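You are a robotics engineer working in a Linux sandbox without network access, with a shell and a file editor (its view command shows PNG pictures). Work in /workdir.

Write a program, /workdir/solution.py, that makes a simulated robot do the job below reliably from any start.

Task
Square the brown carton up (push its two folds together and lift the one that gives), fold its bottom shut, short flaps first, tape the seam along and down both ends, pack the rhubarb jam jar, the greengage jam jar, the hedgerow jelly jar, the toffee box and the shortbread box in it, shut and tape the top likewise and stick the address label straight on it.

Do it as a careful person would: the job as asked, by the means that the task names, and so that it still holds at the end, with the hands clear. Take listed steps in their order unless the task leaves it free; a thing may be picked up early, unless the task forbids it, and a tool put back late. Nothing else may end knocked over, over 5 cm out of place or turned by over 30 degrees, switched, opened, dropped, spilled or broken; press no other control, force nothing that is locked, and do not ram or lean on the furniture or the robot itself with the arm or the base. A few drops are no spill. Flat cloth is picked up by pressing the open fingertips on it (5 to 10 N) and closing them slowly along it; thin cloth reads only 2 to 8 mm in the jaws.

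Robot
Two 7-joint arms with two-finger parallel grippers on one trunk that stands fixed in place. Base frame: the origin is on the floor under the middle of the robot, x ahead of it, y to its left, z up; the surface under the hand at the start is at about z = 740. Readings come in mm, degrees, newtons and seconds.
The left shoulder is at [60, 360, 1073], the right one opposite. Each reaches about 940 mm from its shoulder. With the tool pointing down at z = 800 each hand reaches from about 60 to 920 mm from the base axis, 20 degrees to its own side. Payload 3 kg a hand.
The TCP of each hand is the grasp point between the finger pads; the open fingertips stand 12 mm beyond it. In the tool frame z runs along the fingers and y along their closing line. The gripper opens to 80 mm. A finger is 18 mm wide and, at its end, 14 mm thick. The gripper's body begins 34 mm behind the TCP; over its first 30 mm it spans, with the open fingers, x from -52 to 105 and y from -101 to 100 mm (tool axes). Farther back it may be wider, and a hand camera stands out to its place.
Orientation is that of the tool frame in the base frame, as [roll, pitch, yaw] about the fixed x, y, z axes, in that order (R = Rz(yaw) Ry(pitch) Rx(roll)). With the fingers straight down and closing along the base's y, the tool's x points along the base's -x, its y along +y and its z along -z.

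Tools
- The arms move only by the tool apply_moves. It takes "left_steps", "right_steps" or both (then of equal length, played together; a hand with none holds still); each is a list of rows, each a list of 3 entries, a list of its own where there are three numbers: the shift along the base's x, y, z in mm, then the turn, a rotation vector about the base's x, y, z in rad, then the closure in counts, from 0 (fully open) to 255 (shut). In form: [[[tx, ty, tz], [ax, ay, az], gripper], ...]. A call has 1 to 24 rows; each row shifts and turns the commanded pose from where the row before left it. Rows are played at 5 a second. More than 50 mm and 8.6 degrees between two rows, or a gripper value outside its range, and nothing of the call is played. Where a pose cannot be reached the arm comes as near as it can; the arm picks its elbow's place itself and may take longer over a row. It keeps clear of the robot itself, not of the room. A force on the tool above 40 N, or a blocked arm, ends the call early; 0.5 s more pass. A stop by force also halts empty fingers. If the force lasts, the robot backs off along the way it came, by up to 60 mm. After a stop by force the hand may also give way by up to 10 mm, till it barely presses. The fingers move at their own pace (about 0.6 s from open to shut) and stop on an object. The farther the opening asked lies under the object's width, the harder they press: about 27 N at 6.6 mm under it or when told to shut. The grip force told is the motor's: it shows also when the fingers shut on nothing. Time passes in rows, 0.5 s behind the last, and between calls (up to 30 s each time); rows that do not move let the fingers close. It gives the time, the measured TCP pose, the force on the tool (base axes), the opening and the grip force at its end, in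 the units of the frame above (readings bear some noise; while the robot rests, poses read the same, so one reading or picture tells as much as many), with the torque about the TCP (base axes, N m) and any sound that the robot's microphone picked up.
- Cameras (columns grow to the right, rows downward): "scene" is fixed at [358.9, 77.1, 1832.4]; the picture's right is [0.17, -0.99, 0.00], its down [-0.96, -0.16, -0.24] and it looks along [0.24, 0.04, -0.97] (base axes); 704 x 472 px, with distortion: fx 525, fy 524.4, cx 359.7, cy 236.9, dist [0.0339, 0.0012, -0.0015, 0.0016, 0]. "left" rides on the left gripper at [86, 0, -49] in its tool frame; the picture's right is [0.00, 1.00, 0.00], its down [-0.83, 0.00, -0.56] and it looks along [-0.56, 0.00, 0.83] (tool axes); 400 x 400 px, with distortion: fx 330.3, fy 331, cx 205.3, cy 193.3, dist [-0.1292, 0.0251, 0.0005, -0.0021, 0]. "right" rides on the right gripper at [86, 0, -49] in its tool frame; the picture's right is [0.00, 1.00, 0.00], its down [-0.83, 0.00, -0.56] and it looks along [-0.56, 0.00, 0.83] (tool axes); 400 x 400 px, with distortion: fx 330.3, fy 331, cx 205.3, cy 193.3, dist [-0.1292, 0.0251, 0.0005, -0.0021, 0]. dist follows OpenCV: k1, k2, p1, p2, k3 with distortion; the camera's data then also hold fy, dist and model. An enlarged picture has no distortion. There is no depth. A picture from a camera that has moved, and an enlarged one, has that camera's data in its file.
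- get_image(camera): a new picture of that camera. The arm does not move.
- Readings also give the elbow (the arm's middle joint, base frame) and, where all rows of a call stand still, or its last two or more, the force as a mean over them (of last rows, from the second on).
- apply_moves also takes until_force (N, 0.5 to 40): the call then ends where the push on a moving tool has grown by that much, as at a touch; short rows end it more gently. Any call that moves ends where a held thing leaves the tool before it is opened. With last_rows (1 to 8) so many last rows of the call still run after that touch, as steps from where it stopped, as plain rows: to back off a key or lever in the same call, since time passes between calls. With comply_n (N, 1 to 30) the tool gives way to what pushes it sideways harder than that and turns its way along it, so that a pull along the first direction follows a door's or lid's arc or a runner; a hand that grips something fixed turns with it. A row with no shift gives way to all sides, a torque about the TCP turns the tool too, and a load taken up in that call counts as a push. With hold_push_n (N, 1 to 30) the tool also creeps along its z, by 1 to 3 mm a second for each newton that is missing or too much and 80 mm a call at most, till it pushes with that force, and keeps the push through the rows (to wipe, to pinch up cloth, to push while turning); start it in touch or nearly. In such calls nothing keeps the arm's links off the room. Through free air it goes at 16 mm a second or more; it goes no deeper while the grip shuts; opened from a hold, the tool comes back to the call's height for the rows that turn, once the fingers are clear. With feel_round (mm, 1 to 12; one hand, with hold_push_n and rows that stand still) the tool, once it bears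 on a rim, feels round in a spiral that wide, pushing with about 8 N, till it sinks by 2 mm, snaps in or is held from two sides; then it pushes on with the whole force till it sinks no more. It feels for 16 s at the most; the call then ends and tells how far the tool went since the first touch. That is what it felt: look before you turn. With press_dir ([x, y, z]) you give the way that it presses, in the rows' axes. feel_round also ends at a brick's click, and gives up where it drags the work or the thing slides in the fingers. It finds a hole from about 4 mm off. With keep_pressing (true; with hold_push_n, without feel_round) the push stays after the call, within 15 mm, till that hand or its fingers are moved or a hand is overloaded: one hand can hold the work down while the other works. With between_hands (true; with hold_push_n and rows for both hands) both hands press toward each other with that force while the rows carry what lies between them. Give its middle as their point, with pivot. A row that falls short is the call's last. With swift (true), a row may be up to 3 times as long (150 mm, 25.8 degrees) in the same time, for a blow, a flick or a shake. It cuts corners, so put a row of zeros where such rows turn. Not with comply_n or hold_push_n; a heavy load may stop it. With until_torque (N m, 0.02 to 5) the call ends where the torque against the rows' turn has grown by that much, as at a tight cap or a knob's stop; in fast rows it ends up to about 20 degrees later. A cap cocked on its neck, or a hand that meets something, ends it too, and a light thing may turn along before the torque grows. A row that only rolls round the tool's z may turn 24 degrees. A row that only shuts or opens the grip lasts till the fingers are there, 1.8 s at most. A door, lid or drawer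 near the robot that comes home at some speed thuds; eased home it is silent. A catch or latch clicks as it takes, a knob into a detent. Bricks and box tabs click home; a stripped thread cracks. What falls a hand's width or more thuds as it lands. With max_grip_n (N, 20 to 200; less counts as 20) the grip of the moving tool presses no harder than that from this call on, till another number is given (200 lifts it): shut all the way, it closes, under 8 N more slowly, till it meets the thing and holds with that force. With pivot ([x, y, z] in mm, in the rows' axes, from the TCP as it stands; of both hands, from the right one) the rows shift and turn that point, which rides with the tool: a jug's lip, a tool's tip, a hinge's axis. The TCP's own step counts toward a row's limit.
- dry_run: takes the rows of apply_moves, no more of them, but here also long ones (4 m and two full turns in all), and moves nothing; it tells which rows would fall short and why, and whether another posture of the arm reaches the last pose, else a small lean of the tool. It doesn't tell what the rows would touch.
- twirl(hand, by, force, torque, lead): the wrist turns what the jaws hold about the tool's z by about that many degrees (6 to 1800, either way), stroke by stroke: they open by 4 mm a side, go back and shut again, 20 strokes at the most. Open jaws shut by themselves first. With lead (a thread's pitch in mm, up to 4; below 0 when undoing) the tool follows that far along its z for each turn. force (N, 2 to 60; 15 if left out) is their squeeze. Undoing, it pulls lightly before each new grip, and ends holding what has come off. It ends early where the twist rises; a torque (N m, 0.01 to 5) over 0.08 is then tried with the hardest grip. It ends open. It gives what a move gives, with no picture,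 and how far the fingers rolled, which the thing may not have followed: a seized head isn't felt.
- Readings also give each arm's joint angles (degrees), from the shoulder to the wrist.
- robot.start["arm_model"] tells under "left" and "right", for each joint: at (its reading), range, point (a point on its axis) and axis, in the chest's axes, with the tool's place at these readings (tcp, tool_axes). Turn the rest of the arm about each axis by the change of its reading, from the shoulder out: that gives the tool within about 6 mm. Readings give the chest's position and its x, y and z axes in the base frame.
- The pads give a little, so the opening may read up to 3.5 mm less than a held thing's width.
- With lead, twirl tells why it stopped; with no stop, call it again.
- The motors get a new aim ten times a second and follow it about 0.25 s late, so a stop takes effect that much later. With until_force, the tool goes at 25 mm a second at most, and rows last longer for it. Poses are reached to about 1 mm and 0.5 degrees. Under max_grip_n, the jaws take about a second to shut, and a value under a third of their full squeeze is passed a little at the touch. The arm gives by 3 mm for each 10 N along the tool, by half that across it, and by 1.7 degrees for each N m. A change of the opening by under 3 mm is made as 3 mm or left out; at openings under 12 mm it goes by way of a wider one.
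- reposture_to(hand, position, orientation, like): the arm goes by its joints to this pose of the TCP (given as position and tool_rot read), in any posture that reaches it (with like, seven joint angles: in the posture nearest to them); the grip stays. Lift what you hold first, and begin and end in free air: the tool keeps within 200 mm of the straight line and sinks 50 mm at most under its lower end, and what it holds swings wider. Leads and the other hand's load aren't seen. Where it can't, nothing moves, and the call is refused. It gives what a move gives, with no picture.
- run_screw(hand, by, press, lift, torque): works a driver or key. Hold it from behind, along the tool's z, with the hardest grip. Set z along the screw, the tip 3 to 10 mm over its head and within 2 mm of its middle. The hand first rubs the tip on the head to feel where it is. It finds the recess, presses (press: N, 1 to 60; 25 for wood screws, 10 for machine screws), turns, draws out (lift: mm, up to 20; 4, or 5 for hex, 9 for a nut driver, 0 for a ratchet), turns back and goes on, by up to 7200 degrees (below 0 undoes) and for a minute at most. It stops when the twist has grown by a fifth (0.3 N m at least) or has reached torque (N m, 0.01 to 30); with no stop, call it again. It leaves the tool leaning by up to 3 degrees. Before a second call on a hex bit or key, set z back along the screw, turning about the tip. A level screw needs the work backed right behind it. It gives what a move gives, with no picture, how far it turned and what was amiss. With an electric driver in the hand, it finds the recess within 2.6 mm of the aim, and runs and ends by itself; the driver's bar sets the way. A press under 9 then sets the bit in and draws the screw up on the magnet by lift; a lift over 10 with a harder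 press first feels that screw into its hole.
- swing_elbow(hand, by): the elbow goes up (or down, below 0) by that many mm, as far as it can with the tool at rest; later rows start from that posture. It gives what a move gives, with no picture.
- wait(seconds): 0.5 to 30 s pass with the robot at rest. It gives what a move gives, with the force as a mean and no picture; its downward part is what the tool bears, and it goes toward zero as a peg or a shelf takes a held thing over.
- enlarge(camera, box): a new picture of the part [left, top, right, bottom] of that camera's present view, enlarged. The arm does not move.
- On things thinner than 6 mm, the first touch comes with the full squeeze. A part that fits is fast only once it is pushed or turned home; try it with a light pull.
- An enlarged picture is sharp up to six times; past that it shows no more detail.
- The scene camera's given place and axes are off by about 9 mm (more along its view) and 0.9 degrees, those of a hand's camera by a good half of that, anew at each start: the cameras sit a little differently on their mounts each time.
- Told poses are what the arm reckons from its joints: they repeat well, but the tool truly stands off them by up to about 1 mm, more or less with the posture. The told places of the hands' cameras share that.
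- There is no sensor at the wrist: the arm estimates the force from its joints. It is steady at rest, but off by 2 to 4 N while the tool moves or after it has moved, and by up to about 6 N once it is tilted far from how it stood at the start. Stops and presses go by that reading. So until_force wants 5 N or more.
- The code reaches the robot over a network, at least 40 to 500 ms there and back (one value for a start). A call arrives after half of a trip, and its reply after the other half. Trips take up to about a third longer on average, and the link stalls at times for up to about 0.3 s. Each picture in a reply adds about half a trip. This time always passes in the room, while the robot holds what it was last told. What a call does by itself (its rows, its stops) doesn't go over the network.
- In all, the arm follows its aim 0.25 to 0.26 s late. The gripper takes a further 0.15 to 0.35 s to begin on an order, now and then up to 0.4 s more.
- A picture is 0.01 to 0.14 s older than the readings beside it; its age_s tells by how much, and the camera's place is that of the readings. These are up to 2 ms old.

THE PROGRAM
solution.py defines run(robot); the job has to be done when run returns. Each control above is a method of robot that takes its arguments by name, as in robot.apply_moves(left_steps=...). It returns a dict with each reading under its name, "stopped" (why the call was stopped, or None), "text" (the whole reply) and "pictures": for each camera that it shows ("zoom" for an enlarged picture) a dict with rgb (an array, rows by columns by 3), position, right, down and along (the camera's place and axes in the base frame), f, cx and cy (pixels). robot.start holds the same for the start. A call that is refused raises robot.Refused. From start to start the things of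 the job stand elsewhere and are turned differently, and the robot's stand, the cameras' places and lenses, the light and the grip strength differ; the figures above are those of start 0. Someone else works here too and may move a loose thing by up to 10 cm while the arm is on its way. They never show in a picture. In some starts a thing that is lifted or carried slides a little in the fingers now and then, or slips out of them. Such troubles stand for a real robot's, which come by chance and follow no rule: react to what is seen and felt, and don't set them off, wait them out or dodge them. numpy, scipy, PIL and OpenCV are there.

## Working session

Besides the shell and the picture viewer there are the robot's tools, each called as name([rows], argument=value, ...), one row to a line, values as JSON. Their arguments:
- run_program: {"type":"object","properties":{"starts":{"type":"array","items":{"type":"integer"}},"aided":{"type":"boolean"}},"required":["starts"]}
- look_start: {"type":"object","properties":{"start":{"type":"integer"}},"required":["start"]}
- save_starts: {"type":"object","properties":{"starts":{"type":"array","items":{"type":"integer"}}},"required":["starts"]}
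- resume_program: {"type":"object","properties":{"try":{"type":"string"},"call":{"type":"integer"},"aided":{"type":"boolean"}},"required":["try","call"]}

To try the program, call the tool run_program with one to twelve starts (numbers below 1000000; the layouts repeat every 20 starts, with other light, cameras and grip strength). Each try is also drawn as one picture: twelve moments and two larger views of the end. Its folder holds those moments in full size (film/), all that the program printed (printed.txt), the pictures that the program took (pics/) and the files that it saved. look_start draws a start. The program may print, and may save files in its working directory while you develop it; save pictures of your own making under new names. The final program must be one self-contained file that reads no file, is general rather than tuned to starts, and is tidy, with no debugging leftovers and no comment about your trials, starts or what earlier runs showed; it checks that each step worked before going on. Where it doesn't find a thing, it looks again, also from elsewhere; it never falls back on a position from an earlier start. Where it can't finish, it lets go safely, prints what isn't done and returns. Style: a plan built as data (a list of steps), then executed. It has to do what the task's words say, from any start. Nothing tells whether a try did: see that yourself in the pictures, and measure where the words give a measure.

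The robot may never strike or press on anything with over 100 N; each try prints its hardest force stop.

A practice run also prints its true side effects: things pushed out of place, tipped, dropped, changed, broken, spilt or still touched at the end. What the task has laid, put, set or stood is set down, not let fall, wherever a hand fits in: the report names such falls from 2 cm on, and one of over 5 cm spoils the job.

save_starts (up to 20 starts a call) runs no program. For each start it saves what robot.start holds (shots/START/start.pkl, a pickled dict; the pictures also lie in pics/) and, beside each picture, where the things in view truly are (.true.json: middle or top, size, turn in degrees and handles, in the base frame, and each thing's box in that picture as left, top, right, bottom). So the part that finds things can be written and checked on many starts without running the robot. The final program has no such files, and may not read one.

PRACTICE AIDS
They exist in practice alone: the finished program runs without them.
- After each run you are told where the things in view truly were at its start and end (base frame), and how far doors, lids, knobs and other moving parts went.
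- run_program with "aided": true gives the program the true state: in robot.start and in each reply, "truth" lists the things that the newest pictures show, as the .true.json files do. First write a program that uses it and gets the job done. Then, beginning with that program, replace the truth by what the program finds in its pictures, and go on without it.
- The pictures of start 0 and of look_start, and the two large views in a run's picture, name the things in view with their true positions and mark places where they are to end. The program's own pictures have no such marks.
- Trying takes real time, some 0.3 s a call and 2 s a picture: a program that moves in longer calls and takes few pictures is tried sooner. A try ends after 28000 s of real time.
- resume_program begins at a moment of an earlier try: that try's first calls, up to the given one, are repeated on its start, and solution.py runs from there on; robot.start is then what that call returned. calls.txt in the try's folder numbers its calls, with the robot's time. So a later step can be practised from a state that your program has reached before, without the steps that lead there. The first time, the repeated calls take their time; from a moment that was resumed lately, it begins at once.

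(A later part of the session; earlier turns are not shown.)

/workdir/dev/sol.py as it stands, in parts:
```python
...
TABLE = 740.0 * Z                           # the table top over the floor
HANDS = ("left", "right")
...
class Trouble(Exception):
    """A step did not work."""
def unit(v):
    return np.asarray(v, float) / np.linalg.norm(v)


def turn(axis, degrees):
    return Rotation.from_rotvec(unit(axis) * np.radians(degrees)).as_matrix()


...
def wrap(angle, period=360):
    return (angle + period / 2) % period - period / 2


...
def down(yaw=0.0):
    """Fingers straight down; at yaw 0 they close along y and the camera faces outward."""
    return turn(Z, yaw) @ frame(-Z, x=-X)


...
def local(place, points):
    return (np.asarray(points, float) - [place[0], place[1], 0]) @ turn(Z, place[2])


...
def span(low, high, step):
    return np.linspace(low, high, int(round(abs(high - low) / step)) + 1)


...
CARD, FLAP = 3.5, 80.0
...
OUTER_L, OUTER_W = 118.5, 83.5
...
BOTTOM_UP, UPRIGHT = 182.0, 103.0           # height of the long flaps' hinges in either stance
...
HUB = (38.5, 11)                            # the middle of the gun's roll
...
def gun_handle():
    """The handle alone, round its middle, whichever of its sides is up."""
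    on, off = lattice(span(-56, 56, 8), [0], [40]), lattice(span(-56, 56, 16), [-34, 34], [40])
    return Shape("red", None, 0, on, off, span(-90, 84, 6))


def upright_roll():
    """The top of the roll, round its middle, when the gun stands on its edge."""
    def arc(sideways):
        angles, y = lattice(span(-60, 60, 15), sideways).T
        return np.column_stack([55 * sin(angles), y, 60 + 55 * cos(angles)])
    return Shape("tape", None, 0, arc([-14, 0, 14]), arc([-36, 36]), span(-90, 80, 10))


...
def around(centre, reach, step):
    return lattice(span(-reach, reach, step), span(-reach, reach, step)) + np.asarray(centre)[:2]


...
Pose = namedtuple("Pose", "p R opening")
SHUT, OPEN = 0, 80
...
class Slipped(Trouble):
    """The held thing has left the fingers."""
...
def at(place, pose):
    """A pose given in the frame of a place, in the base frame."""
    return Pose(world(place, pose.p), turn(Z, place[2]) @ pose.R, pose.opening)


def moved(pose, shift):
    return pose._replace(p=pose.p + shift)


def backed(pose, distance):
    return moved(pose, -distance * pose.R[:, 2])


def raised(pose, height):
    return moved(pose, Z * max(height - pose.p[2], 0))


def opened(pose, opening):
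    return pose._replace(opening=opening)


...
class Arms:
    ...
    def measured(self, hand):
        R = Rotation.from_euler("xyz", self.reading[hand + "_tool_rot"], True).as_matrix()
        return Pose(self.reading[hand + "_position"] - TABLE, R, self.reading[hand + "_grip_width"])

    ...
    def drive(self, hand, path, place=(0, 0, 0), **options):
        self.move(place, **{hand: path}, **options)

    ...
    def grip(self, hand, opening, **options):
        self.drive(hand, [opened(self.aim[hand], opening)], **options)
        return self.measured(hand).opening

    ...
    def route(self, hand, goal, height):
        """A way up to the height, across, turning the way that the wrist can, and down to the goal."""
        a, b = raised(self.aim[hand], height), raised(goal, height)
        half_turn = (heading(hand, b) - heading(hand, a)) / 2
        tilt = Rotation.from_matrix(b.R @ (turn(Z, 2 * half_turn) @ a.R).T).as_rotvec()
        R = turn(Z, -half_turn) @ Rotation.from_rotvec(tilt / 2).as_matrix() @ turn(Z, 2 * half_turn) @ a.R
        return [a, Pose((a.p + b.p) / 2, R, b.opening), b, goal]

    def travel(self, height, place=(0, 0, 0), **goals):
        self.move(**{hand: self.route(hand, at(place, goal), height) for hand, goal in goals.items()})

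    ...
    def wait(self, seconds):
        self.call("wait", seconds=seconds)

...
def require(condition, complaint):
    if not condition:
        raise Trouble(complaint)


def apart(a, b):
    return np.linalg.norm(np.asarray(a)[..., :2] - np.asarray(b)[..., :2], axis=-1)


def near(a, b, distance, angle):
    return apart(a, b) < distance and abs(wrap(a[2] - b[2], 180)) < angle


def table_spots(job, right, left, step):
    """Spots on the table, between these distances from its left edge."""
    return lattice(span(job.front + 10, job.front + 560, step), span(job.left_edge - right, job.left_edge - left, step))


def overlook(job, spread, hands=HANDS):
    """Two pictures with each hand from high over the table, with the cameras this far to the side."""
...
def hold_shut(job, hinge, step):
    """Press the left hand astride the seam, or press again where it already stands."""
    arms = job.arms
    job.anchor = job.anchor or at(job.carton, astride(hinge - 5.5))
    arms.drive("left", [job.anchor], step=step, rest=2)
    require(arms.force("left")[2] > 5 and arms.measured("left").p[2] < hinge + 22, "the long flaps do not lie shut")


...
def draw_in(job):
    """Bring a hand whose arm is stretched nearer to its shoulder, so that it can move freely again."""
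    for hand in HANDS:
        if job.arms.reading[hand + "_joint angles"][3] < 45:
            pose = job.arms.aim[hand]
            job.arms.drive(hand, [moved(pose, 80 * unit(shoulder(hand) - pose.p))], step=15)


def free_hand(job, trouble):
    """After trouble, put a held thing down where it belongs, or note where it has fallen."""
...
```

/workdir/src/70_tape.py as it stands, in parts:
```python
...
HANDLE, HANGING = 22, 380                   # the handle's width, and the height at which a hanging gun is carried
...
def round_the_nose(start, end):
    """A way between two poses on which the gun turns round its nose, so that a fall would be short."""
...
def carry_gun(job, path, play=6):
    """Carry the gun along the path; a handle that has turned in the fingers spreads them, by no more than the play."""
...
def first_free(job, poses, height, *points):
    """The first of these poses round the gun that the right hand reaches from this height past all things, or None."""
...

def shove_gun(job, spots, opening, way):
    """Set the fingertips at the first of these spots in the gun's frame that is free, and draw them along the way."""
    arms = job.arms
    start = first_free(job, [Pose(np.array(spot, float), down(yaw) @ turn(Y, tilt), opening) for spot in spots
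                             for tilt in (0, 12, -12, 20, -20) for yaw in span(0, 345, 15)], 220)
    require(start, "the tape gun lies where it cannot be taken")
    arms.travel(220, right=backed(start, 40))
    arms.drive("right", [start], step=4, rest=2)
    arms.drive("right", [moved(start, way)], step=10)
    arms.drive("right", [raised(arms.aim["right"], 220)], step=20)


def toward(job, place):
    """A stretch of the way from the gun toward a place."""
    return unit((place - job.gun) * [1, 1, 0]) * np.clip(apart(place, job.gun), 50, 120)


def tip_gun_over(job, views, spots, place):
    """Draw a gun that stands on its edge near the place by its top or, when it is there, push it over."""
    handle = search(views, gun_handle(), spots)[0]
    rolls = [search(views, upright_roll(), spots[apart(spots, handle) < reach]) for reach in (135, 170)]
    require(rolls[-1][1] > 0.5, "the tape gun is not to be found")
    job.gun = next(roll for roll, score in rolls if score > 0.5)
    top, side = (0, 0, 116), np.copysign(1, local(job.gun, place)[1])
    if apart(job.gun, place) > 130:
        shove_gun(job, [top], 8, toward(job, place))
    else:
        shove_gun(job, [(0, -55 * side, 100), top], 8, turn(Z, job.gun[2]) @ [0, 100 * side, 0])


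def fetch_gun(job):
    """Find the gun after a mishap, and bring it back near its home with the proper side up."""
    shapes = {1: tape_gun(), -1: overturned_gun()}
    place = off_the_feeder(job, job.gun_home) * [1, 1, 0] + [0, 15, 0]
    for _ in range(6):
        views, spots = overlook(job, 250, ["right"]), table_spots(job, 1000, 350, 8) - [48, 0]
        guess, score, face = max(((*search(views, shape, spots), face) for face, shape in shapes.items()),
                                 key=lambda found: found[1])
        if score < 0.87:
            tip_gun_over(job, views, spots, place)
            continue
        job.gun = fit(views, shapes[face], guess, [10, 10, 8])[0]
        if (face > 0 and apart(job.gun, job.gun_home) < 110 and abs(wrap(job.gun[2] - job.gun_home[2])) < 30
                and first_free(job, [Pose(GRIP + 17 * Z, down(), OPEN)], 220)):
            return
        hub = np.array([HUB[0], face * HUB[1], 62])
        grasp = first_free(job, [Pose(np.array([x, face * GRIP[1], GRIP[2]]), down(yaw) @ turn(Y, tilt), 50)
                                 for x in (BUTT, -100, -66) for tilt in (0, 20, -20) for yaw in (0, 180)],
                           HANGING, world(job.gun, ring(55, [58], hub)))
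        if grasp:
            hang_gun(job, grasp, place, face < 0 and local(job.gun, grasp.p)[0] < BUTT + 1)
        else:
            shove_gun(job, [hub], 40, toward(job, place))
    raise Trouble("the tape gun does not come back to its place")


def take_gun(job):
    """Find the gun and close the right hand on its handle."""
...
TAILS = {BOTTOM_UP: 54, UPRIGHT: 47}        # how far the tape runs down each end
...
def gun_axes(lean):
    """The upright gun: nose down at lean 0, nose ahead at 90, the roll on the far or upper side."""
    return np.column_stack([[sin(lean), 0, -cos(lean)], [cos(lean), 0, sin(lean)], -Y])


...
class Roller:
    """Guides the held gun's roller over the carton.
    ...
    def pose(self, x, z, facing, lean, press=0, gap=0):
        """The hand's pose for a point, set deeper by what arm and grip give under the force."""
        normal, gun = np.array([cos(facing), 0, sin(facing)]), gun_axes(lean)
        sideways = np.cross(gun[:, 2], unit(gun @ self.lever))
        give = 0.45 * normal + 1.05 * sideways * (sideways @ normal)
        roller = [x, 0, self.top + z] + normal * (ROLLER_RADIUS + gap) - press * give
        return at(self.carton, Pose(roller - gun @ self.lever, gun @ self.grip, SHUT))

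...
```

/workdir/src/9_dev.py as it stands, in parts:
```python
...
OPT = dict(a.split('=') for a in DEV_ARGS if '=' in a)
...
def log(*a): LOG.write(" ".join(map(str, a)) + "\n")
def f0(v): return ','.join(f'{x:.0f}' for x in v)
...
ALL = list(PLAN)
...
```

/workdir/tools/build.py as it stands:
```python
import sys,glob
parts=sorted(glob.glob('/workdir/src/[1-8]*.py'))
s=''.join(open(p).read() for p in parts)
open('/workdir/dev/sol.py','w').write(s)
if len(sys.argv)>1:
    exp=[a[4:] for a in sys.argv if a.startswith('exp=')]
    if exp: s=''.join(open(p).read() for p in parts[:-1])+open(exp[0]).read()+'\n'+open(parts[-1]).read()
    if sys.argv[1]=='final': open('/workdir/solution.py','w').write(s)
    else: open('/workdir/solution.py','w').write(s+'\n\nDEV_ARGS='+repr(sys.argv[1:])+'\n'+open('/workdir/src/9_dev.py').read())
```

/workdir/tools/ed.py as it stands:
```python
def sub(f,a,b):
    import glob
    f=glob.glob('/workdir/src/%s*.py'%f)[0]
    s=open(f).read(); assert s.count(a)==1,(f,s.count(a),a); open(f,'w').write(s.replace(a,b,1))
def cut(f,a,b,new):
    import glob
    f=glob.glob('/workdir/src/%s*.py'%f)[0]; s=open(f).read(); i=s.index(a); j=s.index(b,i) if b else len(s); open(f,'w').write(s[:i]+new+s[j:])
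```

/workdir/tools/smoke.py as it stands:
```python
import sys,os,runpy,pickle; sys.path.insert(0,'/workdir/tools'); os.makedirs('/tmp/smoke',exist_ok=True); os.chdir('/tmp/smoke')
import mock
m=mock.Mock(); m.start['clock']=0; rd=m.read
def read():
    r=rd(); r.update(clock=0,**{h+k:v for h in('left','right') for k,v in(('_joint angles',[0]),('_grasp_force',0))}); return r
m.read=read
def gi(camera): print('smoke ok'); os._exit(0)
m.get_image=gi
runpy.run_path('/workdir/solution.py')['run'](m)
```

```bash
cd /workdir && python3 - <<'E'
import sys; sys.path.insert(0,'tools')
from ed import *
s=open('src/70_tape.py').read()
a=s.index('def shove_gun'); b=s.index('def fetch_gun')
new='''def shove_gun(job, spot, opening, place):
    """Set the fingertips on the gun at a spot in its frame, and draw it a stretch toward the place."""
    arms, way = job.arms, unit((place - job.gun) * [1, 1, 0]) * np.clip(apart(place, job.gun), 50, 120)
    start = first_free(job, [Pose(spot, down(yaw) @ turn(Y, tilt), opening)
                             for tilt in (0, 12, -12, 20, -20) for yaw in span(0, 345, 15)], 220)
    require(start, "the tape gun lies where it cannot be taken")
    arms.travel(220, right=backed(start, 40))
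    arms.drive("right", [start], step=4, rest=2)
    arms.drive("right", [moved(start, way)], step=10)
    arms.drive("right", [raised(arms.aim["right"], 220)], step=20)


def find_upright_gun(views, spots):
    """The place of a gun that stands on its edge: the middle of its roll, and the way that its nose points."""
    handle = search(views, gun_handle(), spots)[0]
    rolls = [search(views, upright_roll(), spots[apart(spots, handle) < reach]) for reach in (135, 170)]
    require(rolls[-1][1] > 0.5, "the tape gun is not to be found")
    rough = next(roll for roll, score in rolls if score > 0.5)
    yaw = handle[2] + 180 * (local(handle, rough)[0] < 0)
    return search(views, upright_roll(), around(rough, 12, 2), [yaw])[0]


def tip_gun_over(job, place):
    """Take a gun that stands on its edge by its roll, and tip it onto its side plate beside the feeder."""
    arms, goal = job.arms, np.array([place[0] + HUB[0], job.label[1] + 165, 97])
    grasp = first_free(job, [Pose(92 * Z, down(yaw) @ turn(Y, tilt), OPEN)
                             for tilt in (0, 20, -20) for yaw in (0, 180)], HANGING)
    if not grasp:
        return shove_gun(job, 116 * Z, 8, place)
    upright = Pose(goal, turn(Z, -job.gun[2]) @ grasp.R, SHUT)
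    arms.travel(220, right=backed(grasp, 45))
    try:
        arms.drive("right", [grasp], until_force=15)
        require(arms.grip("right", SHUT, max_grip_n=30) > 45, "the gun's roll is not between the fingers")
        way = arms.route("right", raised(upright, 130), 0 if near(job.gun, goal * [1, 1, 0], 160, 45) else HANGING)
        arms.drive("right", [opened(pose, SHUT) for pose in way], step=25, sweep=6)
        arms.drive("right", [upright, upright._replace(R=turn(X, -48) @ upright.R)], step=8, sweep=5)
    finally:
        arms.grip("right", OPEN)
        arms.drive("right", [backed(arms.aim["right"], 70), raised(backed(arms.aim["right"], 70), 240)], step=12)


'''
s=s[:a]+new+s[b:]
s=s.replace('''            tip_gun_over(job, views, spots, place)
''','''            job.gun = find_upright_gun(views, spots)
            tip_gun_over(job, place)
''').replace("shove_gun(job, [hub], 40, toward(job, place))","shove_gun(job, hub, 40, place)")
open('src/70_tape.py','w').write(s)
E
grep -n "def near" -A5 src/*.py; grep -n "def apart" -A4 src/*.py
cat > dev/exp_edge.py <<'E'
def gunlog(job, tag):
    spy = job.arms.robot; t = spy.T['red tape gun']
    yaw = np.degrees(np.arctan2(*(np.subtract(t['centre'], t['handles'][0])[[1, 0]])))
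    log('  GUN', tag, f0(np.subtract(t['centre'], TABLE)), 'yaw %.0f' % (yaw - (10.5 if t['tilt'] < 45 else 0 if t['tilt'] < 135 else -10.5)), 'tilt', t['tilt'], 'z', f0(np.subtract(t['foot_top_z'], 740)), 'seen', spy.seen['red tape gun'], 'est', job.gun)
_hang, _drag, _search, _tip = hang_gun, shove_gun, search, tip_gun_over
def hang_gun(job, grasp, place, flip): gunlog(job, 'HANG'); _hang(job, grasp, place, flip); gunlog(job, 'hung')
def shove_gun(job, *a): gunlog(job, 'DRAG'); _drag(job, *a); gunlog(job, 'dragged')
def tip_gun_over(job, *a): gunlog(job, 'TIP'); _tip(job, *a); gunlog(job, 'tipped')
def search(views, shape, spots, yaws=None):
    r = _search(views, shape, spots, yaws)
    if shape.colour == 'tape' or shape.colour == 'red' and len(spots) > 3000: log('   search', shape.colour, len(shape.on), r[0], '%.2f' % r[1])
    return r
def drop_trial(job, cutrow):
    arms, hinge = job.arms, BOTTOM_UP
    top, tail = hinge + CARD / 2, TAILS[hinge]
    take_gun(job)
    carton, roller = job.carton, Roller(job, top)
    if cutrow >= 100:
        yaw = cutrow - 200
        R = turn(Z, yaw) @ gun_axes(90) @ down()
        low = Pose(np.array([job.gun[0] + 30, job.gun[1] + 20, 110]) - turn(Z, yaw) @ [66, 0, 0], R, SHUT)
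        try:
            carry_gun(job, [moved(arms.aim['right'], 120 * Z), raised(low, 200)._replace(R=gun_axes(90) @ down()), raised(low, 200), low]); arms.grip('right', 60); arms.drive('right', [backed(arms.aim['right'], 60)], step=140, swift=True); arms.wait(1); e = Slipped('edge')
        except Trouble as t: e = t
        log('  DROP edge', yaw, e); return free_hand(job, e)
    ready = roller.pose(OUTER_L, -tail, 0, 3, gap=18)
    abreast = moved(ready, turn(Z, carton[2]) @ [0, -190, 0])
    path = [*round_the_nose(moved(arms.aim["right"], 30 * Z), moved(abreast, (56 + tail - top) * Z)), abreast, ready]
    play, n = arms.play, [0]
    def cutplay(tracks, options):
        tr = tracks['right']; k = cutrow - n[0]; n[0] += len(tr) - 1
        if k >= len(tr) - 1: return play(tracks, options)
        tr = tr[:k + 1] + [opened(p, 28) for p in tr[k + 1:k + 4]]
        play({'right': tr}, options); arms.play = play; arms.grip('right', 45); arms.wait(1.5); arms.grip('right', SHUT)
        raise Slipped('dropped for the test')
    arms.play = cutplay
    try: carry_gun(job, path); raise Trouble('not dropped')
    except Trouble as e:
        del arms.play; log('  DROP', cutrow, f0(arms.aim['right'].p), e)
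        free_hand(job, e)
def tape_seam(job, attempt, hinge):
    arms = job.arms; rng = np.random.default_rng(int(abs(job.gun[0] * 1000)) + int(OPT.get('seed', 0)))
    hold_shut(job, hinge, 4)
    rows = [int(r) for r in OPT['rows'].split(',')] if 'rows' in OPT else [*rng.integers(5, 14, 2), 200, *rng.integers(8, 26, 4)]
    for row in rows:
        for _ in range(4):
            try: drop_trial(job, row); break
            except Trouble as e:
                log('!!', e); draw_in(job)
                if job.held: free_hand(job, e)
        else: raise StopIteration
    fetch_gun(job); log('  ALL DONE')
    raise StopIteration
E
python3 tools/build.py tries=3 exp=dev/exp_edge.py && python3 tools/smoke.py 3
```

```text
src/50_find.py:32:def near(a, b, distance, angle):
src/50_find.py-33-    return apart(a, b) < distance and abs(wrap(a[2] - b[2], 180)) < angle
src/50_find.py-34-
src/50_find.py-35-
src/50_find.py-36-def table_spots(job, right, left, step):
src/50_find.py-37-    """Spots on the table, between these distances from its left edge."""
src/50_find.py:28:def apart(a, b):
src/50_find.py-29-    return np.linalg.norm(np.asarray(a)[..., :2] - np.asarray(b)[..., :2], axis=-1)
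src/50_find.py-30-
src/50_find.py-31-
src/50_find.py-32-def near(a, b, distance, angle):
```

```bash
cd /workdir && python3 - <<'E'
import sys; sys.path.insert(0,'tools')
from ed import *
sub('70','''        way = arms.route("right", raised(upright, 130), 0 if near(job.gun, goal * [1, 1, 0], 160, 45) else HANGING)
        arms.drive("right", [opened(pose, SHUT) for pose in way], step=25, sweep=6)
''','''        arms.drive("right", arms.route("right", raised(upright, 110), height), step=25, sweep=6)
''')
sub('70','''    arms.travel(220, right=backed(grasp, 45))
    try:
        arms.drive("right", [grasp], until_force=15)
        require(arms.grip''','''    height = 0 if apart(job.gun, goal) < 160 and abs(wrap(job.gun[2])) < 45 else HANGING
    arms.travel(220, right=backed(grasp, 45))
    try:
        arms.drive("right", [grasp], until_force=15)
        require(arms.grip''')
E
python3 tools/build.py tries=3 exp=dev/exp_edge.py && python3 -u tools/smoke.py 3
```

```text
smoke ok
```

run_program(starts=[114,115,106,113], aided=true)

```text
start 114: the program ran to its end; ended at 579 s after 244 calls; force stops 0; side effects: parcel gun on the floor; parcel back bottom is still touched; parcel front bottom is still touched; picture: runs/094_start114/film.png
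truly, at the start (base frame, mm): brown carton middle [540.0, 58.0, 742.0], turned -88.0 degrees; rhubarb jam jar middle [391.0, 402.0, 771.0], turned -137.0 degrees; brown carton inside top [495.0, 57.0, 823.0], turned -88.0 degrees; greengage jam jar middle [586.0, 379.0, 771.0], turned 150.0 degrees; hedgerow jelly jar middle [402.0, 252.0, 771.0], turned -133.0 degrees; toffee box middle [476.0, 333.0, 770.0], turned -171.0 degrees; shortbread box middle [593.0, 269.0, 767.0], turned 155.0 degrees; address label middle [586.0, -472.0, 815.0], turned -92.0 degrees; carton leaflet middle [873.0, -113.0, 873.0], turned -95.0 degrees; brown carton back top flap middle [635.0, -99.0, 751.0], turned to 0.0 degrees (shut 90.0, open 0.0); brown carton right top flap middle [632.0, -134.0, 745.0], turned to -0.0 degrees (shut 90.0, open 0.0); brown carton back wall middle [544.0, -101.0, 751.0], turned to 178.0 degrees (shut 90.0, open 0.0); brown carton right wall middle [545.0, -137.0, 745.0], turned to 2.0 degrees (shut 90.0, open 0.0); brown carton front top flap middle [631.0, 61.0, 742.0], turned to 0.0 degrees (shut 90.0, open 0.0); brown carton left bottom flap middle [451.0, 91.0, 748.0], turned to 0.0 degrees (shut 90.0, open 0.0); brown carton left top flap middle [626.0, 96.0, 748.0], turned to 0.0 degrees (shut 90.0, open 0.0)
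truly, at the end (base frame, mm): brown carton middle [538.0, 190.0, 871.0], turned 180.0 degrees; rhubarb jam jar middle [391.0, 402.0, 771.0], turned -137.0 degrees; brown carton inside top [538.0, 108.0, 916.0], turned 180.0 degrees; greengage jam jar middle [591.0, 398.0, 771.0], turned 150.0 degrees; hedgerow jelly jar middle [657.0, 386.0, 771.0], turned -133.0 degrees; toffee box middle [362.0, 330.0, 770.0], turned -90.0 degrees; shortbread box middle [688.0, 306.0, 767.0], turned -90.0 degrees; address label middle [586.0, -472.0, 815.0], turned -92.0 degrees; brown carton right bottom flap middle [459.0, 107.0, 918.0], turned to 89.7 degrees (shut 90.0, open 0.0); brown carton right wall middle [418.0, 109.0, 871.0], turned to 87.8 degrees (shut 90.0, open 0.0); brown carton back bottom flap middle [532.0, 67.0, 924.0], turned to 87.6 degrees (shut 90.0, open 0.0); brown carton front bottom flap middle [538.0, 149.0, 924.0], turned to 87.7 degrees (shut 90.0, open 0.0); brown carton back wall middle [532.0, 27.0, 871.0], turned to 92.2 degrees (shut 90.0, open 0.0); brown carton right top flap middle [418.0, 109.0, 784.0], turned to 0.0 degrees (shut 90.0, open 0.0); brown carton left bottom flap middle [611.0, 110.0, 918.0], turned to 89.7 degrees (shut 90.0, open 0.0); brown carton back top flap middle [532.0, 27.0, 780.0], turned to 1.0 degrees (shut 90.0, open 0.0)
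truly, parts that move: brown carton back top flap turns from 90 (shut) to 0 (open) degrees: 0 at the start, -0.1 to 1.1 on the way, 1 at the end; brown carton right top flap turns from 90 (shut) to 0 (open) degrees: -0 at the start, -0 to -0 on the way, 0 at the end; brown carton back wall turns from 90 (shut) to 0 (open) degrees: 178 at the start, 49.5 to 178 on the way, 92.2 at the end; brown carton right wall turns from 90 (shut) to 0 (open) degrees: 2 at the start, 2 to 130.5 on the way, 87.8 at the end; brown carton front top flap turns from 90 (shut) to 0 (open) degrees: 0 at the start, 0 to 0.9 on the way, 0.7 at the end; brown carton left bottom flap turns from 90 (shut) to 0 (open) degrees: 0 at the start, 0 to 143.8 on the way, 89.7 at the end; brown carton left top flap turns from 90 (shut) to 0 (open) degrees: 0 at the start, 0 to 0.1 on the way, 0.1 at the end; brown carton left wall turns from 90 (shut) to 0 (open) degrees: 2 at the start, 2 to 130.5 on the way, 87.9 at the end
stopped

start 115: the program ran to its end; ended at 611 s after 242 calls; force stops 1, the hardest at 40 N; side effects: parcel back bottom is still touched; parcel front bottom is still touched; picture: runs/094_start115/film.png
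truly, at the start (base frame, mm): brown carton middle [501.0, 198.0, 742.0], turned -82.0 degrees; rhubarb jam jar middle [738.0, 250.0, 771.0], turned -74.0 degrees; brown carton inside top [457.0, 192.0, 823.0], turned -82.0 degrees; greengage jam jar middle [399.0, 434.0, 771.0], turned -121.0 degrees; hedgerow jelly jar middle [603.0, 449.0, 771.0], turned 93.0 degrees; toffee box middle [521.0, 398.0, 770.0], turned -34.0 degrees; shortbread box middle [768.0, 426.0, 767.0], turned -68.0 degrees; address label middle [635.0, -370.0, 815.0], turned -90.0 degrees; brown carton back wall middle [524.0, 40.0, 751.0], turned to 178.0 degrees (shut 90.0, open 0.0); brown carton back bottom flap middle [434.0, 27.0, 751.0], turned to 0.0 degrees (shut 90.0, open 0.0); brown carton back top flap middle [614.0, 53.0, 751.0], turned to 0.0 degrees (shut 90.0, open 0.0); red tape gun middle [582.0, -199.0, 769.0], turned 2.0 degrees; brown carton front bottom flap middle [411.0, 185.0, 742.0], turned to 0.0 degrees (shut 90.0, open 0.0); brown carton left bottom flap middle [409.0, 220.0, 748.0], turned to 0.0 degrees (shut 90.0, open 0.0); brown carton left wall middle [496.0, 233.0, 748.0], turned to 2.0 degrees (shut 90.0, open 0.0); brown carton front top flap middle [591.0, 211.0, 742.0], turned to 0.0 degrees (shut 90.0, open 0.0)
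truly, at the end (base frame, mm): brown carton middle [549.0, 189.0, 871.0], turned 179.0 degrees; rhubarb jam jar middle [754.0, 282.0, 771.0], turned -74.0 degrees; greengage jam jar middle [381.0, 475.0, 771.0], turned -121.0 degrees; hedgerow jelly jar middle [604.0, 492.0, 771.0], turned 92.0 degrees; toffee box middle [455.0, 486.0, 770.0], turned 0.0 degrees; shortbread box middle [768.0, 426.0, 767.0], turned -68.0 degrees; address label middle [637.0, -374.0, 815.0], turned -87.0 degrees; brown carton right bottom flap middle [469.0, 107.0, 918.0], turned to 89.6 degrees (shut 90.0, open 0.0); brown carton right wall middle [429.0, 109.0, 871.0], turned to 88.4 degrees (shut 90.0, open 0.0); brown carton back bottom flap middle [543.0, 66.0, 924.0], turned to 87.9 degrees (shut 90.0, open 0.0); brown carton front bottom flap middle [548.0, 148.0, 923.0], turned to 88.1 degrees (shut 90.0, open 0.0); brown carton back wall middle [542.0, 25.0, 871.0], turned to 91.6 degrees (shut 90.0, open 0.0); brown carton right top flap middle [429.0, 109.0, 784.0], turned to -0.0 degrees (shut 90.0, open 0.0); brown carton left bottom flap middle [622.0, 107.0, 918.0], turned to 89.6 degrees (shut 90.0, open 0.0); brown carton back top flap middle [542.0, 26.0, 780.0], turned to 1.0 degrees (shut 90.0, open 0.0); brown carton front top flap middle [549.0, 188.0, 780.0], turned to 0.6 degrees (shut 90.0, open 0.0)
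truly, parts that move: brown carton back wall turns from 90 (shut) to 0 (open) degrees: 178 at the start, 49.6 to 178 on the way, 91.6 at the end; brown carton back bottom flap turns from 90 (shut) to 0 (open) degrees: 0 at the start, 0 to 90.3 on the way, 87.9 at the end; brown carton back top flap turns from 90 (shut) to 0 (open) degrees: 0 at the start, 0 to 1.1 on the way, 1 at the end; brown carton front bottom flap turns from 90 (shut) to 0 (open) degrees: 0 at the start, 0 to 90.3 on the way, 88.1 at the end; brown carton left bottom flap turns from 90 (shut) to 0 (open) degrees: 0 at the start, 0 to 143.5 on the way, 89.6 at the end; brown carton left wall turns from 90 (shut) to 0 (open) degrees: 2 at the start, 2 to 130.4 on the way, 88.6 at the end; brown carton front top flap turns from 90 (shut) to 0 (open) degrees: 0 at the start, 0 to 1.4 on the way, 0.6 at the end; brown carton left top flap turns from 90 (shut) to 0 (open) degrees: 0 at the start, 0 to 0 on the way, 0 at the end
stopped

start 106: the program ran to its end; ended at 725 s after 286 calls; force stops 1, the hardest at 40 N; side effects: parcel gun on the floor; parcel back bottom is still touched; parcel front bottom is still touched; picture: runs/094_start106/film.png
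truly, at the start (base frame, mm): brown carton middle [545.0, 95.0, 742.0], turned -90.0 degrees; rhubarb jam jar middle [406.0, 291.0, 771.0], turned -134.0 degrees; brown carton inside top [500.0, 95.0, 823.0], turned -90.0 degrees; greengage jam jar middle [404.0, 392.0, 771.0], turned 61.0 degrees; hedgerow jelly jar middle [760.0, 238.0, 771.0], turned -156.0 degrees; toffee box middle [713.0, 130.0, 770.0], turned -89.0 degrees; shortbread box middle [609.0, 351.0, 767.0], turned -179.0 degrees; address label middle [635.0, -420.0, 815.0], turned -90.0 degrees; brown carton back top flap middle [636.0, -65.0, 751.0], turned to 0.0 degrees (shut 90.0, open 0.0); brown carton back wall middle [545.0, -65.0, 751.0], turned to 178.0 degrees (shut 90.0, open 0.0); red tape gun middle [569.0, -273.0, 769.0], turned 5.0 degrees; brown carton back bottom flap middle [454.0, -65.0, 751.0], turned to 0.0 degrees (shut 90.0, open 0.0); brown carton left wall middle [545.0, 130.0, 748.0], turned to 2.0 degrees (shut 90.0, open 0.0); brown carton left bottom flap middle [458.0, 130.0, 748.0], turned to 0.0 degrees (shut 90.0, open 0.0); brown carton front top flap middle [636.0, 95.0, 742.0], turned to 0.0 degrees (shut 90.0, open 0.0); brown carton left top flap middle [632.0, 130.0, 748.0], turned to 0.0 degrees (shut 90.0, open 0.0)
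truly, at the end (base frame, mm): brown carton middle [549.0, 192.0, 871.0], turned 178.0 degrees; rhubarb jam jar middle [455.0, 422.0, 771.0], turned -89.0 degrees; brown carton inside top [546.0, 111.0, 916.0], turned 178.0 degrees; hedgerow jelly jar middle [760.0, 238.0, 771.0], turned -156.0 degrees; toffee box middle [774.0, 307.0, 770.0], turned -89.0 degrees; shortbread box middle [659.0, 373.0, 767.0], turned -90.0 degrees; address label middle [635.0, -420.0, 815.0], turned -90.0 degrees; brown carton right bottom flap middle [468.0, 112.0, 919.0], turned to 89.5 degrees (shut 90.0, open 0.0); brown carton right wall middle [428.0, 114.0, 871.0], turned to 88.6 degrees (shut 90.0, open 0.0); brown carton back bottom flap middle [541.0, 69.0, 926.0], turned to 84.6 degrees (shut 90.0, open 0.0); brown carton front bottom flap middle [548.0, 152.0, 925.0], turned to 85.9 degrees (shut 90.0, open 0.0); brown carton back wall middle [540.0, 29.0, 871.0], turned to 91.4 degrees (shut 90.0, open 0.0); brown carton right top flap middle [428.0, 115.0, 784.0], turned to 0.0 degrees (shut 90.0, open 0.0); brown carton left bottom flap middle [621.0, 109.0, 919.0], turned to 89.6 degrees (shut 90.0, open 0.0); brown carton back top flap middle [540.0, 30.0, 780.0], turned to 1.7 degrees (shut 90.0, open 0.0); brown carton front top flap middle [549.0, 192.0, 780.0], turned to 0.3 degrees (shut 90.0, open 0.0)
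truly, parts that move: brown carton back top flap turns from 90 (shut) to 0 (open) degrees: 0 at the start, 0 to 1.8 on the way, 1.7 at the end; brown carton back wall turns from 90 (shut) to 0 (open) degrees: 178 at the start, 49.4 to 178 on the way, 91.4 at the end; brown carton back bottom flap turns from 90 (shut) to 0 (open) degrees: 0 at the start, -0.2 to 90.3 on the way, 84.6 at the end; brown carton left wall turns from 90 (shut) to 0 (open) degrees: 2 at the start, 2 to 130.6 on the way, 88.1 at the end; brown carton left bottom flap turns from 90 (shut) to 0 (open) degrees: 0 at the start, 0 to 142.1 on the way, 89.6 at the end; brown carton front top flap turns from 90 (shut) to 0 (open) degrees: 0 at the start, 0 to 0.9 on the way, 0.3 at the end; brown carton left top flap turns from 90 (shut) to 0 (open) degrees: 0 at the start, 0 to 0 on the way, -0 at the end; brown carton front bottom flap turns from 90 (shut) to 0 (open) degrees: 0 at the start, 0 to 90.3 on the way, 85.9 at the end
square the carton up: stopped in row 13 (right hand): the force on the tool passed its limit at 40 N (the read
stopped

start 113: the program ran to its end; ended at 1114 s after 425 calls; force stops 1, the hardest at 40 N; side effects: parcel back bottom is still touched; parcel front bottom is still touched; picture: runs/094_start113/film.png
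truly, at the start (base frame, mm): brown carton middle [391.0, 18.0, 742.0], turned -90.0 degrees; rhubarb jam jar middle [357.0, 185.0, 771.0], turned 106.0 degrees; brown carton inside top [346.0, 18.0, 823.0], turned -90.0 degrees; greengage jam jar middle [382.0, 315.0, 771.0], turned 20.0 degrees; hedgerow jelly jar middle [638.0, 300.0, 771.0], turned 8.0 degrees; toffee box middle [664.0, 96.0, 770.0], turned -16.0 degrees; shortbread box middle [456.0, 248.0, 767.0], turned 98.0 degrees; address label middle [519.0, -527.0, 815.0], turned -91.0 degrees; brown carton back top flap middle [483.0, -141.0, 751.0], turned to 0.0 degrees (shut 90.0, open 0.0); red tape gun middle [537.0, -342.0, 769.0], turned 1.0 degrees; brown carton left top flap middle [478.0, 54.0, 748.0], turned to 0.0 degrees (shut 90.0, open 0.0); carton leaflet middle [835.0, 37.0, 873.0], turned -87.0 degrees; brown carton left wall middle [390.0, 53.0, 748.0], turned to 2.0 degrees (shut 90.0, open 0.0); brown carton front top flap middle [482.0, 19.0, 742.0], turned to 0.0 degrees (shut 90.0, open 0.0); brown carton back wall middle [392.0, -142.0, 751.0], turned to 178.0 degrees (shut 90.0, open 0.0); brown carton left bottom flap middle [303.0, 53.0, 748.0], turned to 0.0 degrees (shut 90.0, open 0.0)
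truly, at the end (base frame, mm): brown carton middle [499.0, 199.0, 871.0], turned -176.0 degrees; rhubarb jam jar middle [599.0, 379.0, 771.0], turned 106.0 degrees; greengage jam jar middle [354.0, 348.0, 771.0], turned 20.0 degrees; hedgerow jelly jar middle [660.0, 305.0, 771.0], turned 8.0 degrees; toffee box middle [802.0, 323.0, 770.0], turned -91.0 degrees; shortbread box middle [695.0, 366.0, 767.0], turned 0.0 degrees; address label middle [519.0, -527.0, 815.0], turned -91.0 degrees; brown carton right bottom flap middle [426.0, 110.0, 919.0], turned to 89.3 degrees (shut 90.0, open 0.0); brown carton right wall middle [385.0, 108.0, 871.0], turned to 87.6 degrees (shut 90.0, open 0.0); brown carton back bottom flap middle [501.0, 74.0, 934.0], turned to 73.7 degrees (shut 90.0, open 0.0); brown carton front bottom flap middle [502.0, 159.0, 932.0], turned to 75.6 degrees (shut 90.0, open 0.0); brown carton back wall middle [504.0, 35.0, 871.0], turned to 92.4 degrees (shut 90.0, open 0.0); brown carton left bottom flap middle [577.0, 124.0, 919.0], turned to 89.4 degrees (shut 90.0, open 0.0); brown carton right top flap middle [385.0, 108.0, 784.0], turned to 0.0 degrees (shut 90.0, open 0.0); brown carton back top flap middle [504.0, 36.0, 780.0], turned to 0.6 degrees (shut 90.0, open 0.0); brown carton front top flap middle [499.0, 198.0, 780.0], turned to 0.6 degrees (shut 90.0, open 0.0)
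truly, parts that move: brown carton back top flap turns from 90 (shut) to 0 (open) degrees: 0 at the start, -0.1 to 1.1 on the way, 0.6 at the end; brown carton left top flap turns from 90 (shut) to 0 (open) degrees: 0 at the start, 0 to 0 on the way, -0 at the end; brown carton left wall turns from 90 (shut) to 0 (open) degrees: 2 at the start, 2 to 130.8 on the way, 88.5 at the end; brown carton front top flap turns from 90 (shut) to 0 (open) degrees: 0 at the start, 0 to 1.1 on the way, 0.6 at the end; brown carton back wall turns from 90 (shut) to 0 (open) degrees: 178 at the start, 49.2 to 178 on the way, 92.4 at the end; brown carton left bottom flap turns from 90 (shut) to 0 (open) degrees: 0 at the start, 0 to 141.7 on the way, 89.4 at the end; brown carton front bottom flap turns from 90 (shut) to 0 (open) degrees: 0 at the start, 0 to 90.3 on the way, 75.6 at the end; brown carton back bottom flap turns from 90 (shut) to 0 (open) degrees: 0 at the start, 0 to 90.3 on the way, 73.7 at the end
stopped
```

```bash
cd /workdir; for s in 114 115 106 113; do echo "#### $s"; sed -n '/== 11/,$p' runs/094_start$s/log.txt | grep -E "GUN|DROP|!!|search|ALL|==" | cut -c1-190; done
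```

```text
#### 114
== 11 tape the bottom @165 t=416 
  DROP 7 534,-173,152 dropped for the test
   search red 31 [ 521.1 -190.9    0. ] 1.00
   search red 16 [ 481.2 -223.  -144. ] 0.69
  DROP 7 537,-113,143 dropped for the test
   search red 31 [ 529.1 -134.7  -18. ] 1.00
   search red 16 [ 465.3 -150.7 -168. ] 0.75
  GUN HANG 528,-131,29 yaw -18 tilt 0 z 0,58 seen 194 est [ 525.4 -134.6  -18.4]
  GUN hung 507,-284,29 yaw -0 tilt 0 z 0,58 seen 209 est [ 503.8 -285.     0. ]
   search red 31 [ 505.2 -279.1    0. ] 1.00
   search red 16 [ 449.4 -311.2 -150. ] 0.76
  DROP edge 0 edge
   search red 31 [ 274. -560. -180.] 0.00
   search red 16 [ 274. -560. -180.] 0.00
   search red 15 [ 274. -560.  -90.] 0.00
   search tape 27 [ 393.6 -511.9  -10. ] 0.02
   search tape 27 [ 401.5 -511.9  -10. ] 0.04
!! the tape gun is not to be found
   search red 31 [ 680.5 -544.   102. ] 0.02
   search red 16 [ 624.7 -552.   114. ] 0.03
   search red 15 [ 632.7 -447.7  -78. ] 0.03
   search tape 27 [ 728.3 -527.9  -40. ] 0.26
   search tape 27 [ 728.3 -527.9  -40. ] 0.26
!! the tape gun is not to be found
   search red 31 [ 274. -560. -180.] 0.00
   search red 16 [ 274. -560. -180.] 0.00
   search red 15 [ 274. -560.  -90.] 0.00
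   search tape 27 [ 385.6 -487.8  -30. ] 0.02
   search tape 27 [ 441.4 -560.   -90. ] 0.02
!! the tape gun is not to be found
   search red 31 [ 274. -560. -180.] 0.00
   search red 16 [ 274. -560. -180.] 0.00
   search red 15 [ 274. -560.  -90.] 0.00
   search tape 27 [ 369.7 -519.9  -90. ] 0.04
   search tape 27 [ 369.7 -552.   -90. ] 0.04
!! the tape gun is not to be found
#### 115
== 11 tape the bottom @165 t=445 
  DROP 7 588,-112,152 dropped for the test
   search red 31 [ 581. -143.    0.] 1.00
   search red 16 [ 533.2 -175.1 -150. ] 0.75
  DROP 10 611,-58,181 dropped for the test
   search red 31 [573.1 -62.8 -12. ] 1.00
   search red 16 [573.1 -54.7  12. ] 0.76
  GUN DRAG 576,-56,29 yaw -9 tilt 0 z 0,58 seen 194 est [573.7 -61.6  -9.7]
  GUN dragged 585,-173,29 yaw -7 tilt 0 z 0,58 seen 205 est [573.7 -61.6  -9.7]
   search red 31 [ 581.  -183.1   -6. ] 1.00
   search red 16 [ 517.3 -199.2 -156. ] 0.76
  DROP edge 0 stopped in row 1 (right hand): the force on the tool passed its limit at 40 N (the readings are from after the stop)
   search red 31 [ 581.  -303.5 -144. ] 0.42
   search red 16 [ 557.1 -295.5 -138. ] 0.72
   search red 15 [ 628.9 -247.3   36. ] 0.87
   search tape 27 [ 501.3 -287.5  -90. ] 0.00
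   search tape 27 [ 461.5 -271.4  -90. ] 0.00
!! the tape gun is not to be found
   search red 31 [ 573.1 -303.5 -144. ] 0.42
   search red 16 [ 557.1 -295.5 -138. ] 0.72
   search red 15 [ 628.9 -247.3   36. ] 0.87
   search tape 27 [ 501.3 -287.5  -90. ] 0.00
   search tape 27 [ 461.5 -271.4  -90. ] 0.00
!! the tape gun is not to be found
   search red 31 [ 581.  -311.5 -138. ] 0.42
   search red 16 [ 557.1 -295.5 -138. ] 0.72
   search red 15 [ 644.8 -231.3   36. ] 0.87
   search tape 27 [ 517.3 -271.4  -90. ] 0.00
   search tape 27 [ 764.4 -110.9   10. ] 0.13
!! the tape gun is not to be found
   search red 31 [ 573.1 -303.5 -144. ] 0.42
   search red 16 [ 557.1 -295.5 -138. ] 0.72
   search red 15 [ 644.8 -239.3   36. ] 0.87
   search tape 27 [ 517.3 -279.4  -90. ] 0.00
   search tape 27 [ 764.4 -127.    40. ] 0.13
!! the tape gun is not to be found
#### 106
== 11 tape the bottom @189 t=492 
  DROP 8 586,-137,162 dropped for the test
   search red 31 [ 569.1 -150.9   -6. ] 1.00
   search red 16 [ 513.3 -175.  -156. ] 0.69
  GUN HANG 574,-145,29 yaw -4 tilt 0 z 0,58 seen 206 est [ 571.3 -147.3   -5. ]
  GUN hung 569,-243,29 yaw -0 tilt 0 z 0,58 seen 221 est [ 567.9 -244.1    0. ]
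   search red 31 [ 561.1 -239.2    0. ] 1.00
   search red 16 [ 513.3 -271.3 -150. ] 0.76
  DROP 7 581,-137,153 dropped for the test
   search red 31 [ 585.  -134.9  -18. ] 1.00
   search red 16 [ 537.2 -150.9 -168. ] 0.75
  GUN HANG 587,-136,29 yaw -20 tilt 0 z 0,58 seen 236 est [ 584.5 -138.3  -19.4]
  GUN hung 574,-243,29 yaw -0 tilt 1 z -1,60 seen 251 est [ 567.9 -244.1    0. ]
   search red 31 [ 569.1 -239.2    0. ] 1.00
   search red 16 [ 505.3 -271.3 -150. ] 0.76
  DROP edge 0 edge
   search red 31 [ 361.8 -207.1   48. ] 0.21
   search red 16 [ 385.7 -279.3 -150. ] 0.38
   search red 15 [ 345.9 -255.2   36. ] 0.47
   search tape 27 [ 314.  -383.6  -90. ] 0.00
   search tape 27 [ 314.  -415.7  -90. ] 0.00
!! the tape gun is not to be found
   search red 31 [ 401.7 -215.1   24. ] 0.23
   search red 16 [ 385.7 -271.3 -138. ] 0.38
   search red 15 [ 329.9 -263.3   42. ] 0.47
   search tape 27 [ 322.  -311.4  -60. ] 0.04
   search tape 27 [ 322.  -311.4  -60. ] 0.04
!! the tape gun is not to be found
   search red 31 [ 385.7 -223.1   24. ] 0.23
   search red 16 [ 385.7 -271.3 -144. ] 0.38
   search red 15 [ 314.  -271.3   24. ] 0.47
   search tape 27 [ 314.  -319.4  -40. ] 0.04
   search tape 27 [ 369.8 -431.8  -40. ] 0.07
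!! the tape gun is not to be found
   search red 31 [ 385.7 -223.1   24. ] 0.23
   search red 16 [ 385.7 -271.3 -144. ] 0.38
   search red 15 [ 314.  -279.3   42. ] 0.47
   search tape 27 [ 314.  -279.3    0. ] 0.07
   search tape 27 [ 314.  -279.3    0. ] 0.07
!! the tape gun is not to be found
#### 113
== 11 tape the bottom @175 t=437 
  DROP 9 551,-179,162 dropped for the test
   search red 31 [ 528.9 -170.7  -18. ] 1.00
   search red 16 [ 465.1 -178.7 -168. ] 0.76
  GUN HANG 528,-170,29 yaw -20 tilt 0 z 0,58 seen 192 est [ 525.1 -171.   -19.6]
  GUN hung 540,-318,29 yaw -0 tilt 0 z -1,59 seen 207 est [ 535.7 -318.     0. ]
   search red 31 [ 536.8 -315.1    0. ] 1.00
   search red 16 [ 481.  -347.2 -156. ] 0.72
  DROP 6 539,-195,143 dropped for the test
   search red 31 [ 544.8 -194.8  -30. ] 1.00
   search red 16 [ 481.  -186.7  174. ] 0.75
  GUN HANG 550,-188,29 yaw -33 tilt 0 z 0,58 seen 222 est [ 546.6 -188.4  -32.2]
!! stopped in row 10 (right hand): the held thing left the tool
   search red 31 [ 377.4 -162.7  -42. ] 1.00
   search red 16 [ 321.6 -162.7  168. ] 0.75
  GUN HANG 549,-188,29 yaw -32 tilt 0 z 0,58 seen 233 est [ 377.  -167.3  -42.1]
  GUN hung 542,-318,29 yaw -0 tilt 0 z -1,59 seen 250 est [ 535.7 -318.     0. ]
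   search red 31 [ 536.8 -315.1    0. ] 1.00
   search red 16 [ 473.1 -339.2 -150. ] 0.72
  DROP edge 0 stopped in row 24 (right hand): the force on the tool passed its limit at 40 N (the readings are from after the stop)
   search red 31 [ 544.8 -315.1    0. ] 1.00
   search red 16 [ 497.  -339.2 -150. ] 0.76
  DROP 11 579,-138,188 dropped for the test
   search red 31 [ 281.8 -122.5 -168. ] 0.45
   search red 16 [457.1 -66.4  24. ] 1.00
  GUN HANG 470,-84,34 yaw 24 tilt 174 z -4,72 seen 280 est [461.4 -68.9  20.8]
  GUN hung 537,-317,36 yaw -0 tilt 3 z 0,72 seen 299 est [ 535.7 -318.     0. ]
   search red 31 [ 528.9 -315.1    0. ] 1.00
   search red 16 [ 489.  -347.2 -156. ] 0.75
  DROP 12 585,-130,196 dropped for the test
   search red 31 [ 552.8 -170.7   -6. ] 1.00
   search red 16 [ 489.  -194.8 -162. ] 0.69
  GUN HANG 560,-171,29 yaw -7 tilt 0 z 0,58 seen 315 est [ 557.3 -170.6   -6.1]
  GUN hung 540,-317,29 yaw -0 tilt 0 z 0,58 seen 330 est [ 535.7 -318.     0. ]
   search red 31 [ 536.8 -315.1    0. ] 1.00
   search red 16 [ 481.  -347.2 -156. ] 0.72
  DROP 24 671,-81,278 dropped for the test
   search red 31 [ 616.6    5.9 -156. ] 1.00
   search red 16 [ 624.5  -10.2 -132. ] 0.72
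  GUN DRAG 658,-79,139 yaw 180 tilt 90 z -24,303 seen 343 est [ 616.5    6.  -153.9]
  GUN dragged 587,-109,29 yaw -155 tilt 0 z 0,58 seen 358 est [ 616.5    6.  -153.9]
   search red 31 [ 584.7 -106.5 -156. ] 1.00
   search red 16 [640.5 -50.3  48. ] 0.69
  GUN DRAG 587,-109,29 yaw -155 tilt 0 z 0,58 seen 358 est [ 586.2 -107.8 -154.3]
  GUN dragged 560,-224,29 yaw -155 tilt 0 z 0,58 seen 367 est [ 586.2 -107.8 -154.3]
   search red 31 [ 552.8 -218.8 -156. ] 1.00
   search red 16 [ 600.6 -170.7   54. ] 0.76
  GUN HANG 560,-224,29 yaw -155 tilt 0 z 0,58 seen 367 est [ 562.1 -219.2 -155.2]
  GUN hung 540,-316,29 yaw -0 tilt 0 z 0,59 seen 380 est [ 535.7 -318.     0. ]
   search red 31 [ 536.8 -307.1    0. ] 1.00
   search red 16 [ 497.  -339.2 -150. ] 0.72
  DROP 15 604,-112,210 dropped for the test
   search red 31 [ 361.5  -50.3 -180. ] 0.48
   search red 16 [536.8 -50.3   0. ] 0.75
   search red 15 [457.1 -34.3 -12. ] 1.00
   search tape 27 [568.7 -50.3   0. ] 0.93
   search tape 27 [568.7 -50.3   0. ] 0.93
   search tape 27 [572.7 -50.3 -12. ] 0.89
  GUN TIP 539,-45,49 yaw -9 tilt 90 z -64,163 seen 396 est [572.7 -50.3 -12. ]
  GUN DRAG 539,-45,49 yaw -9 tilt 90 z -64,163 seen 396 est [572.7 -50.3 -12. ]
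  GUN dragged 532,-129,29 yaw -26 tilt 0 z 0,58 seen 408 est [572.7 -50.3 -12. ]
  GUN tipped 532,-129,29 yaw -26 tilt 0 z 0,58 seen 408 est [572.7 -50.3 -12. ]
   search red 31 [ 528.9 -130.6  -30. ] 1.00
   search red 16 [ 441.2 -122.5 -174. ] 0.76
  GUN HANG 532,-129,29 yaw -26 tilt 0 z 0,58 seen 408 est [ 529.3 -130.6  -25.8]
  GUN hung 543,-316,29 yaw -0 tilt 1 z -1,60 seen 420 est [ 535.7 -318.     0. ]
   search red 31 [ 544.8 -315.1    0. ] 1.00
   search red 16 [ 489.  -347.2 -156. ] 0.75
  ALL DONE
```

```bash
cd /workdir && cat > dev/exp_edge2.py <<'E'
exec(open('/workdir/dev/exp_edge.py').read())
def restand(job, x, y, yaw):
    arms = job.arms
    views, spots = overlook(job, 250, ["right"]), table_spots(job, 1000, 350, 8) - [48, 0]
    job.gun = find_upright_gun(views, spots); gunlog(job, 'RESTAND')
    grasp = at(job.gun, Pose(92 * Z, down(0 if yaw > -90 and abs(job.gun[2]) < 90 else 180), OPEN))
    arms.travel(220, right=backed(grasp, 45)); arms.drive("right", [grasp], until_force=15); arms.grip("right", SHUT, max_grip_n=30)
    goal = Pose(np.array([x, y, 95.]), turn(Z, yaw - job.gun[2]) @ grasp.R, SHUT)
    arms.drive("right", arms.route("right", raised(goal, 110), 300), step=25, sweep=6); arms.drive('right', [goal], step=5); arms.grip('right', OPEN)
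    arms.drive('right', [raised(arms.aim['right'], 240)], step=20); gunlog(job, 'restood')
def tape_seam(job, attempt, hinge):
    arms = job.arms
    arms.aim = {h: arms.measured(h) for h in HANDS}; arms.aim['right'] = opened(arms.aim['right'], OPEN)
    job.anchor = arms.aim['left']; job.gun_home = job.gun.copy()
    if 'stand' in OPT: restand(job, *map(float, OPT['stand'].split(',')))
    for _ in range(3):
        try: fetch_gun(job); log('  ALL DONE'); break
        except Trouble as e: log('!!', e); draw_in(job)
    raise StopIteration
E
python3 tools/build.py tries=3 exp=dev/exp_edge2.py from=094_start114:11
```

```text
(no output)
```

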